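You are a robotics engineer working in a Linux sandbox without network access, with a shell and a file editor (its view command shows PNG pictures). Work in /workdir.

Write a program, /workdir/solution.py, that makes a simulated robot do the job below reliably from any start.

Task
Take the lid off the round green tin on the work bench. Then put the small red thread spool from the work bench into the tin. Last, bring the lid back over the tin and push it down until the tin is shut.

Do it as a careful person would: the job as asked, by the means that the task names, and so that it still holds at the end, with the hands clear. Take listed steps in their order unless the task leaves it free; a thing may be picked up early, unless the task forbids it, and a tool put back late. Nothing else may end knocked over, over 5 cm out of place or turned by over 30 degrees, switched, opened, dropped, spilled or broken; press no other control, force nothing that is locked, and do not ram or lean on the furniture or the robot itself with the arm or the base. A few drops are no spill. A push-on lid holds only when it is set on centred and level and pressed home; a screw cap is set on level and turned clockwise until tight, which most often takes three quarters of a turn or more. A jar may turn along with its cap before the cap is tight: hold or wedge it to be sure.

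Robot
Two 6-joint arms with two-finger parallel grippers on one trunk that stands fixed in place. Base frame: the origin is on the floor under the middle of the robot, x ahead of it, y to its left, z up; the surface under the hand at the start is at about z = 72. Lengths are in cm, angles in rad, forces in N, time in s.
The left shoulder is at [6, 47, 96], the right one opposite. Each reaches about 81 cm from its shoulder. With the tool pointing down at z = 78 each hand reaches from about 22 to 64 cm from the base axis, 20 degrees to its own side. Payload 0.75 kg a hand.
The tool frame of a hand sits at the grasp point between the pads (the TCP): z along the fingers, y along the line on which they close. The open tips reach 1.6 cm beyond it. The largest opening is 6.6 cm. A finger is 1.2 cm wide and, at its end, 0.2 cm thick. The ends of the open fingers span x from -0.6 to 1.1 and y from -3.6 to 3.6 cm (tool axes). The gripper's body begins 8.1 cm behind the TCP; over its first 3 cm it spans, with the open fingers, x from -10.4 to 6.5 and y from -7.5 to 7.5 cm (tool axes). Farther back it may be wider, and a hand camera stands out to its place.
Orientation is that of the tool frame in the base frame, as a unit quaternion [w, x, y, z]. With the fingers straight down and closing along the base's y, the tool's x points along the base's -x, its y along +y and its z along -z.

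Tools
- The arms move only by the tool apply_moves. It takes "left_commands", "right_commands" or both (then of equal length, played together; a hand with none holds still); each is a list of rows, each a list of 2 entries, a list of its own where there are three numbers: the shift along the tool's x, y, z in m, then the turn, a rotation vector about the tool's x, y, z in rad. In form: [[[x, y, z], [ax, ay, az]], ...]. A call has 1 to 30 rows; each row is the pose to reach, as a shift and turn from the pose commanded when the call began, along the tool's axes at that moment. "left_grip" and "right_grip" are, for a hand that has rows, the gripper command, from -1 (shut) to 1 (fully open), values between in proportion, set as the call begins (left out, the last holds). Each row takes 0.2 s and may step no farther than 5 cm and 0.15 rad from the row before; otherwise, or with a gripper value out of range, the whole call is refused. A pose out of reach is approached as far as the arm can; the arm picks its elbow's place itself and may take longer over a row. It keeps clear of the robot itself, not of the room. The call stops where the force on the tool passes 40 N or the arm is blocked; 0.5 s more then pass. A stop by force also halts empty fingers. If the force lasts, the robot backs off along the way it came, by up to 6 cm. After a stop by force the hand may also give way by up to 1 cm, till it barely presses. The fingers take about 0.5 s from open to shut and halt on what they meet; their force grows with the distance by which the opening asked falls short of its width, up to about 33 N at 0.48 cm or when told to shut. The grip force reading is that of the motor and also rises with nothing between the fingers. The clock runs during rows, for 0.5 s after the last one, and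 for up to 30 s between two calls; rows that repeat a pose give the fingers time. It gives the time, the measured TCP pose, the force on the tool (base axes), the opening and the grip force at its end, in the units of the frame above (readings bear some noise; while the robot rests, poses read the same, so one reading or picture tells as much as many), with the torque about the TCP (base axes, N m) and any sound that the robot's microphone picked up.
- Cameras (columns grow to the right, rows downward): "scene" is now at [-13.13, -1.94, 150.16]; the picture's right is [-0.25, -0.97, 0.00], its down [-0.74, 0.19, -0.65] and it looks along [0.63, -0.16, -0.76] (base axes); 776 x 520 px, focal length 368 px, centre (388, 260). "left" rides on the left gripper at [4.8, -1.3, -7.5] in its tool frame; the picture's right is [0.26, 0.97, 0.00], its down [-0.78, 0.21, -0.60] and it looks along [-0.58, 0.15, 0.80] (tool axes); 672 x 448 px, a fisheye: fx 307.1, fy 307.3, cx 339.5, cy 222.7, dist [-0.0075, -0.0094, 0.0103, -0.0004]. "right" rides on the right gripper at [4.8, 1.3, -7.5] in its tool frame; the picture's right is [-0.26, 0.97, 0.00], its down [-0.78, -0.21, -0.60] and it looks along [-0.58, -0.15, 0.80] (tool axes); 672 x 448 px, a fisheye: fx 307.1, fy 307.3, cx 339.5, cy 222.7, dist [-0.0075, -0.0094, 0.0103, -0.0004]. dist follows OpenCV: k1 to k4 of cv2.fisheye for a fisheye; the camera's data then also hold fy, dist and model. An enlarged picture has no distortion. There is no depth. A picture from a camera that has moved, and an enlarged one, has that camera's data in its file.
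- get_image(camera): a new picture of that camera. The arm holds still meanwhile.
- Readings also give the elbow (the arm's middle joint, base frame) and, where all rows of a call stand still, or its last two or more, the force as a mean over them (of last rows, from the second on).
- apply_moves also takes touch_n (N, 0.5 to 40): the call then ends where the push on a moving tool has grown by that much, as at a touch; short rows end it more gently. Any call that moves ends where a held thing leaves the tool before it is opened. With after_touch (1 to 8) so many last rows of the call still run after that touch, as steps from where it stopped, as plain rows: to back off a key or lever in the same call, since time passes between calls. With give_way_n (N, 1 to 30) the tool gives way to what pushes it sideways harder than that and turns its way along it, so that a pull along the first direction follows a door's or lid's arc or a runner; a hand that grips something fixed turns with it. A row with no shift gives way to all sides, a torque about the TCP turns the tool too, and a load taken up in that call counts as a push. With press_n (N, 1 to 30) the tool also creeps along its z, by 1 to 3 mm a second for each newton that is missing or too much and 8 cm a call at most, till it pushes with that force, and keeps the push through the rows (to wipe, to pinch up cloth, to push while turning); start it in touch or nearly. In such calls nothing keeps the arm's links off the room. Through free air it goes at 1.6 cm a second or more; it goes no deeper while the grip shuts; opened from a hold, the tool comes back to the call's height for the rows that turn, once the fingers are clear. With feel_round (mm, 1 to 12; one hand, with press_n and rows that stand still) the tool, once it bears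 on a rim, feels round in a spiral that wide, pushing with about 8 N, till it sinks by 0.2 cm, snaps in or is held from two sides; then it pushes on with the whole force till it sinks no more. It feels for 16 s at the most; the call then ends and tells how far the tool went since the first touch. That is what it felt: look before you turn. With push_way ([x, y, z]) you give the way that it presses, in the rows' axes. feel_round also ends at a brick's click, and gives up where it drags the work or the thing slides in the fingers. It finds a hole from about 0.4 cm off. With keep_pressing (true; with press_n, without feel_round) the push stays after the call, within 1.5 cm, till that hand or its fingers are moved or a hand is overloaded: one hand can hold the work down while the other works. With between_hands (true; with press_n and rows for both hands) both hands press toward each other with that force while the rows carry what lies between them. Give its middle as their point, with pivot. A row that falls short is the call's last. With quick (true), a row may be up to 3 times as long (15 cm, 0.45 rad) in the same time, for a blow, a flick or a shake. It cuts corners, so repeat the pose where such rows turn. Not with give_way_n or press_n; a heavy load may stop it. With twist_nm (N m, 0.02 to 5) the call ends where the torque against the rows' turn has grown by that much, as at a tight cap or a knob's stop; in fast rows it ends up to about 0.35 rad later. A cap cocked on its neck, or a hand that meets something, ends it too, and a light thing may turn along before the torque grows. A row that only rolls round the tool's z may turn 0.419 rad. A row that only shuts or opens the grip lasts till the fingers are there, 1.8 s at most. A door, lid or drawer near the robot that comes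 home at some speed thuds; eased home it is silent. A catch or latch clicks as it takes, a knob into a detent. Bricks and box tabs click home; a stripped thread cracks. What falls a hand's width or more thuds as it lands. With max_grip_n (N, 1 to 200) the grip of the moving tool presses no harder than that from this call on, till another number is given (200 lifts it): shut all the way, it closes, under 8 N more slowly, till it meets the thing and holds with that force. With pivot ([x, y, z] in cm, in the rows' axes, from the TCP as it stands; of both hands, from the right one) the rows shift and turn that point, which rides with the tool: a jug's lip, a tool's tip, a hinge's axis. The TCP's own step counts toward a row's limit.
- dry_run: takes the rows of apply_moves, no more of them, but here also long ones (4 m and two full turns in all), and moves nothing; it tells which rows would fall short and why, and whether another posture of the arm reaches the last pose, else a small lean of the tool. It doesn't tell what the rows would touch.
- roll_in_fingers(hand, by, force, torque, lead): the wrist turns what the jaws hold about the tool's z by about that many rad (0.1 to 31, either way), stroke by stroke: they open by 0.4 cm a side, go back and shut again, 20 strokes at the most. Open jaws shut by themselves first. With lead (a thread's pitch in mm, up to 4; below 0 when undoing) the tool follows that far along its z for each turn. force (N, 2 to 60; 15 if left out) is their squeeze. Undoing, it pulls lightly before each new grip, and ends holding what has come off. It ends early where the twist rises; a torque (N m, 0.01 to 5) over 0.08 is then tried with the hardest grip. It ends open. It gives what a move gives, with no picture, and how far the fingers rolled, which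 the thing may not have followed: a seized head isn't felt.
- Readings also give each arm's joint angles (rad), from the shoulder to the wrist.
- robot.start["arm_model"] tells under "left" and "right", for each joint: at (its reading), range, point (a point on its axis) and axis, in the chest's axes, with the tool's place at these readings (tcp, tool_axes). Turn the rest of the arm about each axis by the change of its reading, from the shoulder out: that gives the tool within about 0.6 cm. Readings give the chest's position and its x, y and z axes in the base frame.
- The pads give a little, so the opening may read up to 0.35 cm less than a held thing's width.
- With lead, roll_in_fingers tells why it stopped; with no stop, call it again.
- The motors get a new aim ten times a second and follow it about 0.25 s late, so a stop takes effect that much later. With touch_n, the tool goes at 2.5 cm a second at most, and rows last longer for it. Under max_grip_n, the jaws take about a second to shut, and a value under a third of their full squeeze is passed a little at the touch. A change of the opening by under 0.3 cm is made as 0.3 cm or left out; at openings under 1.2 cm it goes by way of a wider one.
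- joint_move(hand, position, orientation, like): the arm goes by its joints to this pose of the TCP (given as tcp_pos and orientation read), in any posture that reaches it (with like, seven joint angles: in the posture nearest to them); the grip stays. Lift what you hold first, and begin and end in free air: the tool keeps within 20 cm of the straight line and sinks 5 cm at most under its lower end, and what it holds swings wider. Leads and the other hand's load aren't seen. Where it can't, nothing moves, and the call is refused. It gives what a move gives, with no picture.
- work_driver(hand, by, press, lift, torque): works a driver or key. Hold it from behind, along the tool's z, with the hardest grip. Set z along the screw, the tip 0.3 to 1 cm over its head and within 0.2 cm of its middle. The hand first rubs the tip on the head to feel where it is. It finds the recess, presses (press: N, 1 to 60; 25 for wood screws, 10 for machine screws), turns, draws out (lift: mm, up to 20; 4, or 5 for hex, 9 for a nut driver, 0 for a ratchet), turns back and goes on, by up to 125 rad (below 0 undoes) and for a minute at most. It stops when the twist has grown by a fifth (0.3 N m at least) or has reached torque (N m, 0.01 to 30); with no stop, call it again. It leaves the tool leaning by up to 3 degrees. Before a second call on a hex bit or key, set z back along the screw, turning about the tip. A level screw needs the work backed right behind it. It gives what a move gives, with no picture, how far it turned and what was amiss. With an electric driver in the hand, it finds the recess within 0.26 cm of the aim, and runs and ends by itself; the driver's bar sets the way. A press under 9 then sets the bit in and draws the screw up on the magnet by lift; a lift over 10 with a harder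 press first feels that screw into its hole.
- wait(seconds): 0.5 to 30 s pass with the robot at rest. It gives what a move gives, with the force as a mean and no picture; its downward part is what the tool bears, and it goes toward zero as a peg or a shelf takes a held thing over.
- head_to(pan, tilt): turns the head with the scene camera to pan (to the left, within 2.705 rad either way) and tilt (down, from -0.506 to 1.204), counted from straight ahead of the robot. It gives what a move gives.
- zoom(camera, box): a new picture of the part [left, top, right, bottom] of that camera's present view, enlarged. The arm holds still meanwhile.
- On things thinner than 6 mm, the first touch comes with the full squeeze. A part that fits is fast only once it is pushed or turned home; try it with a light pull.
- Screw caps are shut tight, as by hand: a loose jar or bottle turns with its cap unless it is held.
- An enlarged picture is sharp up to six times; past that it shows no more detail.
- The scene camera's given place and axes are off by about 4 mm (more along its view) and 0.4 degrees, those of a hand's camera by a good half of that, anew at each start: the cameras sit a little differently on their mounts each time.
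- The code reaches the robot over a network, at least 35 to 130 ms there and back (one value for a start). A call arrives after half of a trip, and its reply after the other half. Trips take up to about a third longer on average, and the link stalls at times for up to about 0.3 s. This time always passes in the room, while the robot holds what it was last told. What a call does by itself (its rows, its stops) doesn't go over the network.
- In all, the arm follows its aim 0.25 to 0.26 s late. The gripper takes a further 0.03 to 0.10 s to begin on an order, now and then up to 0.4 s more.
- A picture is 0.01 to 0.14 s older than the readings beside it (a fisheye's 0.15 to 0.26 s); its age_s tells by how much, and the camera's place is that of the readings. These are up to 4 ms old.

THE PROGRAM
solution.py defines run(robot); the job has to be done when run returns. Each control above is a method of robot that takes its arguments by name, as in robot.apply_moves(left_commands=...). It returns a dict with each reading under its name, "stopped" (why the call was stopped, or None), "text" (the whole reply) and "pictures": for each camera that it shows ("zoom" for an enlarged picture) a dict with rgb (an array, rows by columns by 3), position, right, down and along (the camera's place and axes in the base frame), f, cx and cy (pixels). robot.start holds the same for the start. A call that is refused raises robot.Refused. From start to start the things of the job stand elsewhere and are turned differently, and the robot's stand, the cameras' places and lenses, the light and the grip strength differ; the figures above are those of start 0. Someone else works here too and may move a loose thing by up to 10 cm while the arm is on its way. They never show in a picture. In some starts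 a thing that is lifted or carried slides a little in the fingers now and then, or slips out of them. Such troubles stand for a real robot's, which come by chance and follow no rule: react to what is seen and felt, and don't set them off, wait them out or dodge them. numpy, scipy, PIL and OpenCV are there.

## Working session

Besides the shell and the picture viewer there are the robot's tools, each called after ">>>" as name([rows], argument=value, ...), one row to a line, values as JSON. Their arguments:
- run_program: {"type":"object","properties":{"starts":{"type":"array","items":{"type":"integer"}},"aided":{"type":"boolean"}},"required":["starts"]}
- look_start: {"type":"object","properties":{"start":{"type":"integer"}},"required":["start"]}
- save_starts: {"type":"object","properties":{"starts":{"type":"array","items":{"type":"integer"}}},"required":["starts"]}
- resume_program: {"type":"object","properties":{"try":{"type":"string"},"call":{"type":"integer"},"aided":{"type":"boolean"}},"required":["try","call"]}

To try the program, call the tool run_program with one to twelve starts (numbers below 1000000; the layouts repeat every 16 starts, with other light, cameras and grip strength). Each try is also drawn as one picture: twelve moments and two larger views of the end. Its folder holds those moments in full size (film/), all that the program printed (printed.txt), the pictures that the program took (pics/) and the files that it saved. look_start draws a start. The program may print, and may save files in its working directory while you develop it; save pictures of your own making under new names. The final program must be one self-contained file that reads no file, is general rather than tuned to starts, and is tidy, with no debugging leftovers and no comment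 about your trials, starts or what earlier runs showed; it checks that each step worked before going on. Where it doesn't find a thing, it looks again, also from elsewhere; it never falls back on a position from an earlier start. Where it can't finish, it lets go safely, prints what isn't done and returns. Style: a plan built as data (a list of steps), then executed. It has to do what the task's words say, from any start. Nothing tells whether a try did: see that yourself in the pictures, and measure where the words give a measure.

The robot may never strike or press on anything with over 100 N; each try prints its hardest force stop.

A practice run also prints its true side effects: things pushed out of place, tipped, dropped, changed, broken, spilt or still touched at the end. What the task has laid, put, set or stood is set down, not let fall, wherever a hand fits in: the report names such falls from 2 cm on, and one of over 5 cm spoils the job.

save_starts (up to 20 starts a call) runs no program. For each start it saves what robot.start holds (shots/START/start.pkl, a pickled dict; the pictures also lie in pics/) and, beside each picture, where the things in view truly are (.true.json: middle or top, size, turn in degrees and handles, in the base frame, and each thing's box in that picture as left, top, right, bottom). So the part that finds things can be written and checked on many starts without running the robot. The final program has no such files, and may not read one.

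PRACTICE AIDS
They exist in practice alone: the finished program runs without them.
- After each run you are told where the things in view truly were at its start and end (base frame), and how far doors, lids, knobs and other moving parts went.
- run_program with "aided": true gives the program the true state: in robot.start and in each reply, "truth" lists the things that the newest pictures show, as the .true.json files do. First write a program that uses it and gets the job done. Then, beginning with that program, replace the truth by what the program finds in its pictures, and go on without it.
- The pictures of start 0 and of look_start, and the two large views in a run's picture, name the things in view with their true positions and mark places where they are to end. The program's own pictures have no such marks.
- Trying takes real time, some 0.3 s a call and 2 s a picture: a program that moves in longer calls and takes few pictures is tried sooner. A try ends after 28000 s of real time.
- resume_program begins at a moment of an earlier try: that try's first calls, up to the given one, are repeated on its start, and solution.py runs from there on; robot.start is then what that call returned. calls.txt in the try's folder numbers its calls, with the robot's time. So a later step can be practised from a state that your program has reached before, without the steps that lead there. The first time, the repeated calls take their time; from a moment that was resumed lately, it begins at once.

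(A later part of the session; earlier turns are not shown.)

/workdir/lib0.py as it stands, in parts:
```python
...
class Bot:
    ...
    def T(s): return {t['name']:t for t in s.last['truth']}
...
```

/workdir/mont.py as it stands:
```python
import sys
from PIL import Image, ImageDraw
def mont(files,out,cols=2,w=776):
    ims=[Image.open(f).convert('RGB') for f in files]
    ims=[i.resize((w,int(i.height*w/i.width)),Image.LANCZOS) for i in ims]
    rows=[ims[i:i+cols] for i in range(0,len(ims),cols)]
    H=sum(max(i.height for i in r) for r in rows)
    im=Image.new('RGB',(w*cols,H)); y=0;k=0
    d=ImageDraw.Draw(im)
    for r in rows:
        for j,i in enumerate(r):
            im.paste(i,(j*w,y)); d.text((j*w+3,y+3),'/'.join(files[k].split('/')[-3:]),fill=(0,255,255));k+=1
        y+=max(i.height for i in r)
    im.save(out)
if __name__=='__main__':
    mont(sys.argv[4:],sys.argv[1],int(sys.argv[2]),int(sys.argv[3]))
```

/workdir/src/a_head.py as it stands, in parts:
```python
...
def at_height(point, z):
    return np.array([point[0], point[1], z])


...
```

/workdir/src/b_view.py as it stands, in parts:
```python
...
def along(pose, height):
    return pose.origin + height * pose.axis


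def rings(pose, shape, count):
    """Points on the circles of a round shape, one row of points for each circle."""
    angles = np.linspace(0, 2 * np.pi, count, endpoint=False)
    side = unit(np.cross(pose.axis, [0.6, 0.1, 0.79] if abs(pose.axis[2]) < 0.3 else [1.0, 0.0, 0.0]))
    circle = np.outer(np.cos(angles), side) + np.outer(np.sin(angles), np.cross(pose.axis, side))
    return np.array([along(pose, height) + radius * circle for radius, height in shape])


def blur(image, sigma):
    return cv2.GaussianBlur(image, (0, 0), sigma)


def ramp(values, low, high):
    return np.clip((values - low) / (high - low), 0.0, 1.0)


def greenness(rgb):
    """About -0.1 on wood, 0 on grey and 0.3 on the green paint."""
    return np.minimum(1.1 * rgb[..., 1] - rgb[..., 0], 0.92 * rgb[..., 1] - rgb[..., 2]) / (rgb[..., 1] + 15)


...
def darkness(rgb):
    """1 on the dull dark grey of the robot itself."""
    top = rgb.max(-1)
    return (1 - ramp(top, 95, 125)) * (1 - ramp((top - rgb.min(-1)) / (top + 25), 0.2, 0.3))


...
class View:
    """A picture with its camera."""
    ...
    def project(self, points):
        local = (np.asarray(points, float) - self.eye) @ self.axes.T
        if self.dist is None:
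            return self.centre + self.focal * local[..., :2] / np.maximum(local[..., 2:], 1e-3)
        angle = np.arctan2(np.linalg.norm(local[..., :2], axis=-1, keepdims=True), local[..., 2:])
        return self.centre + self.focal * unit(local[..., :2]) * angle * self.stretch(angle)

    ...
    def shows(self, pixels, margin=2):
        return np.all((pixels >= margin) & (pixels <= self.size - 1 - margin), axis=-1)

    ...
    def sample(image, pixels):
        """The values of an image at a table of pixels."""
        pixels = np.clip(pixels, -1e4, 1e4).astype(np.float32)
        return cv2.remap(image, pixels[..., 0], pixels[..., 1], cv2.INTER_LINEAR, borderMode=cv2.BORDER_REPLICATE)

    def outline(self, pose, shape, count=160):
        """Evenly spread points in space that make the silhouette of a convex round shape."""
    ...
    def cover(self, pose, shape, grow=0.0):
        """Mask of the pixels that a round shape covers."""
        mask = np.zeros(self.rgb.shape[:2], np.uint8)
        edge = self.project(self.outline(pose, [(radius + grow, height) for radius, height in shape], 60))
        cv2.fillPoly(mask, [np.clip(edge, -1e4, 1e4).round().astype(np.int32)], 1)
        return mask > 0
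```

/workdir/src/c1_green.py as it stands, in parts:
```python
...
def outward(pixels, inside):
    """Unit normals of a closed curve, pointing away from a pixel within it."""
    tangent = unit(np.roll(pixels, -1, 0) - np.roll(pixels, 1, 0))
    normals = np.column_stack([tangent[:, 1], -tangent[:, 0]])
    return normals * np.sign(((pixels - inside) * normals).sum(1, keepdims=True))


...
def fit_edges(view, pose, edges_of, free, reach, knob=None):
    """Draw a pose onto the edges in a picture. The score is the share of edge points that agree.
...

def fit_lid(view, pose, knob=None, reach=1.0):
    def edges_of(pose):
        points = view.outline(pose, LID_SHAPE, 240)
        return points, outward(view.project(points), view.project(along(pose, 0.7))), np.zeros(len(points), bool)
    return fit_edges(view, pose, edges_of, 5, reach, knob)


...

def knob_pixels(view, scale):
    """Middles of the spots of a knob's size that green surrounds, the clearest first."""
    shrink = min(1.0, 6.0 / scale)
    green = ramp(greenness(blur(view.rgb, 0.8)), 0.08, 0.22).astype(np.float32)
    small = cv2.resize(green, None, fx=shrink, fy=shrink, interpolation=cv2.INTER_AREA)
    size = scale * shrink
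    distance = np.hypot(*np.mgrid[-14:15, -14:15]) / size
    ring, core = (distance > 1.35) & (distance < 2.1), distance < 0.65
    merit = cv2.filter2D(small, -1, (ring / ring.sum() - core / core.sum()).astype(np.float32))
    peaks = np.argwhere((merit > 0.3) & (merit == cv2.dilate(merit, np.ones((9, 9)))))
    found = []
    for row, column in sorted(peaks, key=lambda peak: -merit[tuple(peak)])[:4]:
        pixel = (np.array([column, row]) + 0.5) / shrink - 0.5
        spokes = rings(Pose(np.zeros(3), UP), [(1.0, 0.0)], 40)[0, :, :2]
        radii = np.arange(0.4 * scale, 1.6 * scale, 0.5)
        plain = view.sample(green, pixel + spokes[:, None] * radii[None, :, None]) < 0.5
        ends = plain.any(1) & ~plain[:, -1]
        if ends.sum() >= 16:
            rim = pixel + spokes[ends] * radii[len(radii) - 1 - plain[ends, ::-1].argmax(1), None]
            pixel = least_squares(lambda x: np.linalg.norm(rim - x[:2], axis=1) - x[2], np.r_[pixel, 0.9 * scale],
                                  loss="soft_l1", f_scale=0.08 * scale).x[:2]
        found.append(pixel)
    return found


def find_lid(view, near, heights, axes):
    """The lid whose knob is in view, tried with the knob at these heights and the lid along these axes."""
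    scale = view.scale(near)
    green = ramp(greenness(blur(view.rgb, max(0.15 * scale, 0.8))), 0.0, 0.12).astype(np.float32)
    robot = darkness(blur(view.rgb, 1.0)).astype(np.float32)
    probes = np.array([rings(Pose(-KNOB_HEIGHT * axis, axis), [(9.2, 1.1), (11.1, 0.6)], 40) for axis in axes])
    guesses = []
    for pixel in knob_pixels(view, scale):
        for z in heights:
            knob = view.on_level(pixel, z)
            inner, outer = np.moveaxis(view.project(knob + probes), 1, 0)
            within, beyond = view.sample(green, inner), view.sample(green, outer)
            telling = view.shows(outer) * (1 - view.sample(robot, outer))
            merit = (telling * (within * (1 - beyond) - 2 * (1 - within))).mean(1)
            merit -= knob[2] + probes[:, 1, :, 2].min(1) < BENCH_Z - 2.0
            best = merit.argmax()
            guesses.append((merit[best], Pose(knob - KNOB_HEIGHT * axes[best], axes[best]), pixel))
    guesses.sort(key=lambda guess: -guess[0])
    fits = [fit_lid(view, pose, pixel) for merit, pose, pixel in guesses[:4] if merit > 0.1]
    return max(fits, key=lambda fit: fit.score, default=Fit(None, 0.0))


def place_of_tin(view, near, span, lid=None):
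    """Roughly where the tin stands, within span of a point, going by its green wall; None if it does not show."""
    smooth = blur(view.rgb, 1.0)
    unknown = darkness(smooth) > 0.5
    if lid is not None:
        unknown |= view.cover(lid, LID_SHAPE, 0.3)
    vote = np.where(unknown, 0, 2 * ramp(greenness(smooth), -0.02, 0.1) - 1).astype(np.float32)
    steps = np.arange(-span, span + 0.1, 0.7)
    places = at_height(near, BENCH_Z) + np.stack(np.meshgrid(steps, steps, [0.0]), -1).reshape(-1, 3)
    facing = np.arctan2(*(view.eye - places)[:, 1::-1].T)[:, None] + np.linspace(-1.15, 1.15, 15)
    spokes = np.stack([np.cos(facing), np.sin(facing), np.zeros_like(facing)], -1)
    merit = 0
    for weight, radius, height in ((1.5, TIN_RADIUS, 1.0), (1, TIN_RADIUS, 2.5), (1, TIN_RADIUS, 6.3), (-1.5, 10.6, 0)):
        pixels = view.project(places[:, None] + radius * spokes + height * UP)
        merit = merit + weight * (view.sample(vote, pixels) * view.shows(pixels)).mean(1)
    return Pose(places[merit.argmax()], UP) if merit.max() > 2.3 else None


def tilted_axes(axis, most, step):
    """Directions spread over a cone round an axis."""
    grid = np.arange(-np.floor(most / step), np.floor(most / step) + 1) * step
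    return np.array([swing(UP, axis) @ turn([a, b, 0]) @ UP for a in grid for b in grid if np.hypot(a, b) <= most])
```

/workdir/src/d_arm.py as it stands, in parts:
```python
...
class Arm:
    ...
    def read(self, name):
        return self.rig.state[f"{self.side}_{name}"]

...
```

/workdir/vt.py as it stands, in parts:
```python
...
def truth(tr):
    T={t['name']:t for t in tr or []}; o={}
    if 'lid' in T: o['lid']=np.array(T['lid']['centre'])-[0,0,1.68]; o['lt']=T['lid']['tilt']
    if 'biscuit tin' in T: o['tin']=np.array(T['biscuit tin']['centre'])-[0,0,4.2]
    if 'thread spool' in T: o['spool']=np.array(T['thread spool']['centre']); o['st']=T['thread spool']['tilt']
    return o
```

```bash
cd /workdir && python3 - <<'E'
import re
p='src/c1_green.py'; s=open(p).read()
old=s[s.index('def fit_lid('):s.index('def knob_pixels(')]
new='''def fit_lid(view, pose, free, knob):
    def edges_of(pose):
        points = view.outline(pose, LID_SHAPE, 240)
        return points, outward(view.project(points), view.project(along(pose, 0.7))), np.zeros(len(points), bool)
    return fit_edges(view, pose, edges_of, free, 1.0, knob)


def fit_tin(view, pose, free, rim, reach=1.0):
    """Fit the foot of the tin, which a lid never hides, or else all of it with its open rim."""
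    def edges_of(pose):
        body, mouth = view.outline(pose, TIN_SHAPE, 240), rings(pose, TIN_SHAPE[-1:], 200)[0]
        points = np.vstack([body, mouth])
        normals = np.vstack([outward(view.project(body), view.project(along(pose, TIN_HEIGHT / 2))),
                             outward(view.project(mouth), view.project(along(pose, TIN_HEIGHT)))])
        steel = np.arange(len(points)) >= len(body)
        used = np.where(steel, rim, (points - pose.origin) @ pose.axis < (LID_SEAT if rim else 2.0))
        used |= used.sum() < 30
        return points[used], normals[used], steel[used]
    return fit_edges(view, pose, edges_of, free, reach)


'''
s=s.replace(old,new)
s=s.replace("def find_lid(view, near, heights, axes):","def find_lid(view, near, heights, axes, free=5):")
s=s.replace("fits = [fit_lid(view, pose, pixel) for","fits = [fit_lid(view, pose, free, pixel) for")
old=s[s.index('def place_of_tin('):s.index('def tilted_axes(')]
new='''def find_tin(view, near, span, lid):
    """The tin that stands within span of a point, going by its green wall and leaving the lid out."""
    smooth = blur(view.rgb, 1.0)
    unknown = (darkness(smooth) > 0.5) | view.cover(lid, LID_SHAPE, 0.3)
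    vote = np.where(unknown, 0, 2 * ramp(greenness(smooth), -0.02, 0.1) - 1).astype(np.float32)
    steps = np.arange(-span, span + 0.1, 0.7)
    places = at_height(near, BENCH_Z) + np.stack(np.meshgrid(steps, steps, [0.0]), -1).reshape(-1, 3)
    facing = np.arctan2(*(view.eye - places)[:, 1::-1].T)[:, None] + np.linspace(-1.15, 1.15, 15)
    spokes = np.stack([np.cos(facing), np.sin(facing), np.zeros_like(facing)], -1)
    merit = 0
    for weight, radius, height in ((1.5, TIN_RADIUS, 1.0), (1, TIN_RADIUS, 2.5), (1, TIN_RADIUS, 6.3), (-1.5, 10.6, 0)):
        pixels = view.project(places[:, None] + radius * spokes + height * UP)
        merit = merit + weight * (view.sample(vote, pixels) * view.shows(pixels)).mean(1)
    return fit_tin(view, Pose(places[merit.argmax()], UP), 2, False) if merit.max() > 2.0 else Fit(None, 0.0)


'''
s=s.replace(old,new)
open(p,'w').write(s)
E
cat > t5.py <<'E'
from vt import *
for s in range(36):
    d=pickle.load(open(f'shots/{s}/start.pkl','rb')); T=truth(json.load(open(f'shots/{s}/pics/000_scene.true.json'))['things'])
    v=View(d['pictures']['scene']); t0=time.time()
    L=find_lid(v,np.array([42,0,80.]),[75.15,82.25],[UP],2)
    N=find_tin(v,np.array([42,0,72.]),45,L.pose) if L.pose else None
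    print(s,round(L.score,2),L.pose and L.pose.origin-T['lid'],N and (round(N.score,2),N.pose and N.pose.origin-T['tin']),round(time.time()-t0,1))
E
python3 t5.py
```

```text
0 0.73 [ 0.02  0.28 -0.02] (0.89, array([0.07, 0.24, 0.  ])) 0.5
1 0.64 [-0.09 -0.74 -0.02] (0.85, array([ 0.04, -0.77,  0.  ])) 0.5
2 0.6 [-0.16  0.18 -0.02] (0.86, array([-0.04,  0.09,  0.  ])) 0.5
3 0.6 [-0.53 -0.24 -0.02] (0.9, array([-0.51, -0.24,  0.  ])) 0.4
4 0.6 [ 0.08 -0.19 -0.02] (0.88, array([ 0.12, -0.16,  0.  ])) 0.5
5 0.55 [-1.24 -0.06 -0.02] (0.77, array([-0.48, -0.18,  0.  ])) 0.5
6 0.58 [-0.14 -0.62 -0.02] (0.87, array([ 0.14, -0.77,  0.  ])) 0.5
7 0.59 [ 0.68 -0.01 -0.02] (0.9, array([ 0.86, -0.09,  0.  ])) 0.4
8 0.6 [-0.64  0.13 -0.02] (0.84, array([-0.45,  0.05,  0.  ])) 0.4
9 0.57 [ 0.18 -0.09 -0.02] (0.8, array([ 0.42, -0.15,  0.  ])) 0.5
10 0.65 [-0.58 -0.46 -0.02] (0.85, array([-0.44, -0.55,  0.  ])) 0.5
11 0.67 [ 0.41 -0.36 -0.02] (0.87, array([ 0.43, -0.38,  0.  ])) 0.4
12 0.65 [ 0.23 -0.24 -0.02] (0.98, array([-0. , -0.1,  0. ])) 0.4
13 0.64 [ 0.01 -0.08 -0.02] (0.89, array([ 0.21, -0.21,  0.  ])) 0.4
14 0.6 [-0.31 -0.5  -0.02] (0.88, array([-0.42, -0.5 ,  0.  ])) 0.4
15 0.53 [-0.29  0.76 -0.02] (0.81, array([0.09, 0.59, 0.  ])) 0.4
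16 0.69 [-0.17  0.04 -0.02] (0.92, array([-0.15,  0.01,  0.  ])) 0.4
17 0.64 [-0.13  0.01 -0.02] (0.83, array([ 0.18, -0.1 ,  0.  ])) 0.5
18 0.0 None None 0.1
19 0.53 [-0.04 -0.53 -0.02] (0.85, array([ 0.21, -0.6 ,  0.  ])) 0.4
20 0.62 [ 0.31 -0.01 -0.02] (0.9, array([0.22, 0.03, 0.  ])) 0.4
21 0.63 [ 0.69  0.06 -0.02] (0.91, array([0.78, 0.04, 0.  ])) 0.5
22 0.62 [ 0.55 -0.65 -0.02] (0.95, array([ 0.47, -0.62,  0.  ])) 0.5
23 0.58 [-0.1  -0.34 -0.02] (1.0, array([-0.03, -0.32,  0.  ])) 0.4
24 0.57 [-0.64  0.25 -0.02] (0.89, array([-0.37,  0.19,  0.  ])) 0.5
25 0.65 [-0.45 -0.38 -0.02] (0.93, array([-0.35, -0.42,  0.  ])) 0.4
26 0.57 [ 0.45  0.58 -0.02] (0.9, array([0.56, 0.56, 0.  ])) 0.5
27 0.67 [ 0.94 -0.33 -0.02] (0.85, array([ 0.8 , -0.29,  0.  ])) 0.5
28 0.62 [ 1.09 -0.47 -0.02] (0.87, array([ 1.11, -0.51,  0.  ])) 0.4
29 0.0 None None 0.1
30 0.62 [ 0.51 -0.3  -0.02] (0.9, array([ 0.35, -0.24,  0.  ])) 0.4
31 0.64 [ 0.39 -0.32 -0.02] (0.85, array([ 0.47, -0.36,  0.  ])) 0.4
32 0.63 [ 0.61  0.57 -0.02] (0.88, array([0.63, 0.51, 0.  ])) 0.5
33 0.62 [-0.49  0.25 -0.02] (0.9, array([-0.42,  0.18,  0.  ])) 0.4
34 0.68 [ 0.51 -0.37 -0.02] (0.83, array([ 0.45, -0.4 ,  0.  ])) 0.4
35 0.54 [ 0.79  0.16 -0.02] (0.95, array([0.85, 0.15, 0.  ])) 0.5
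```

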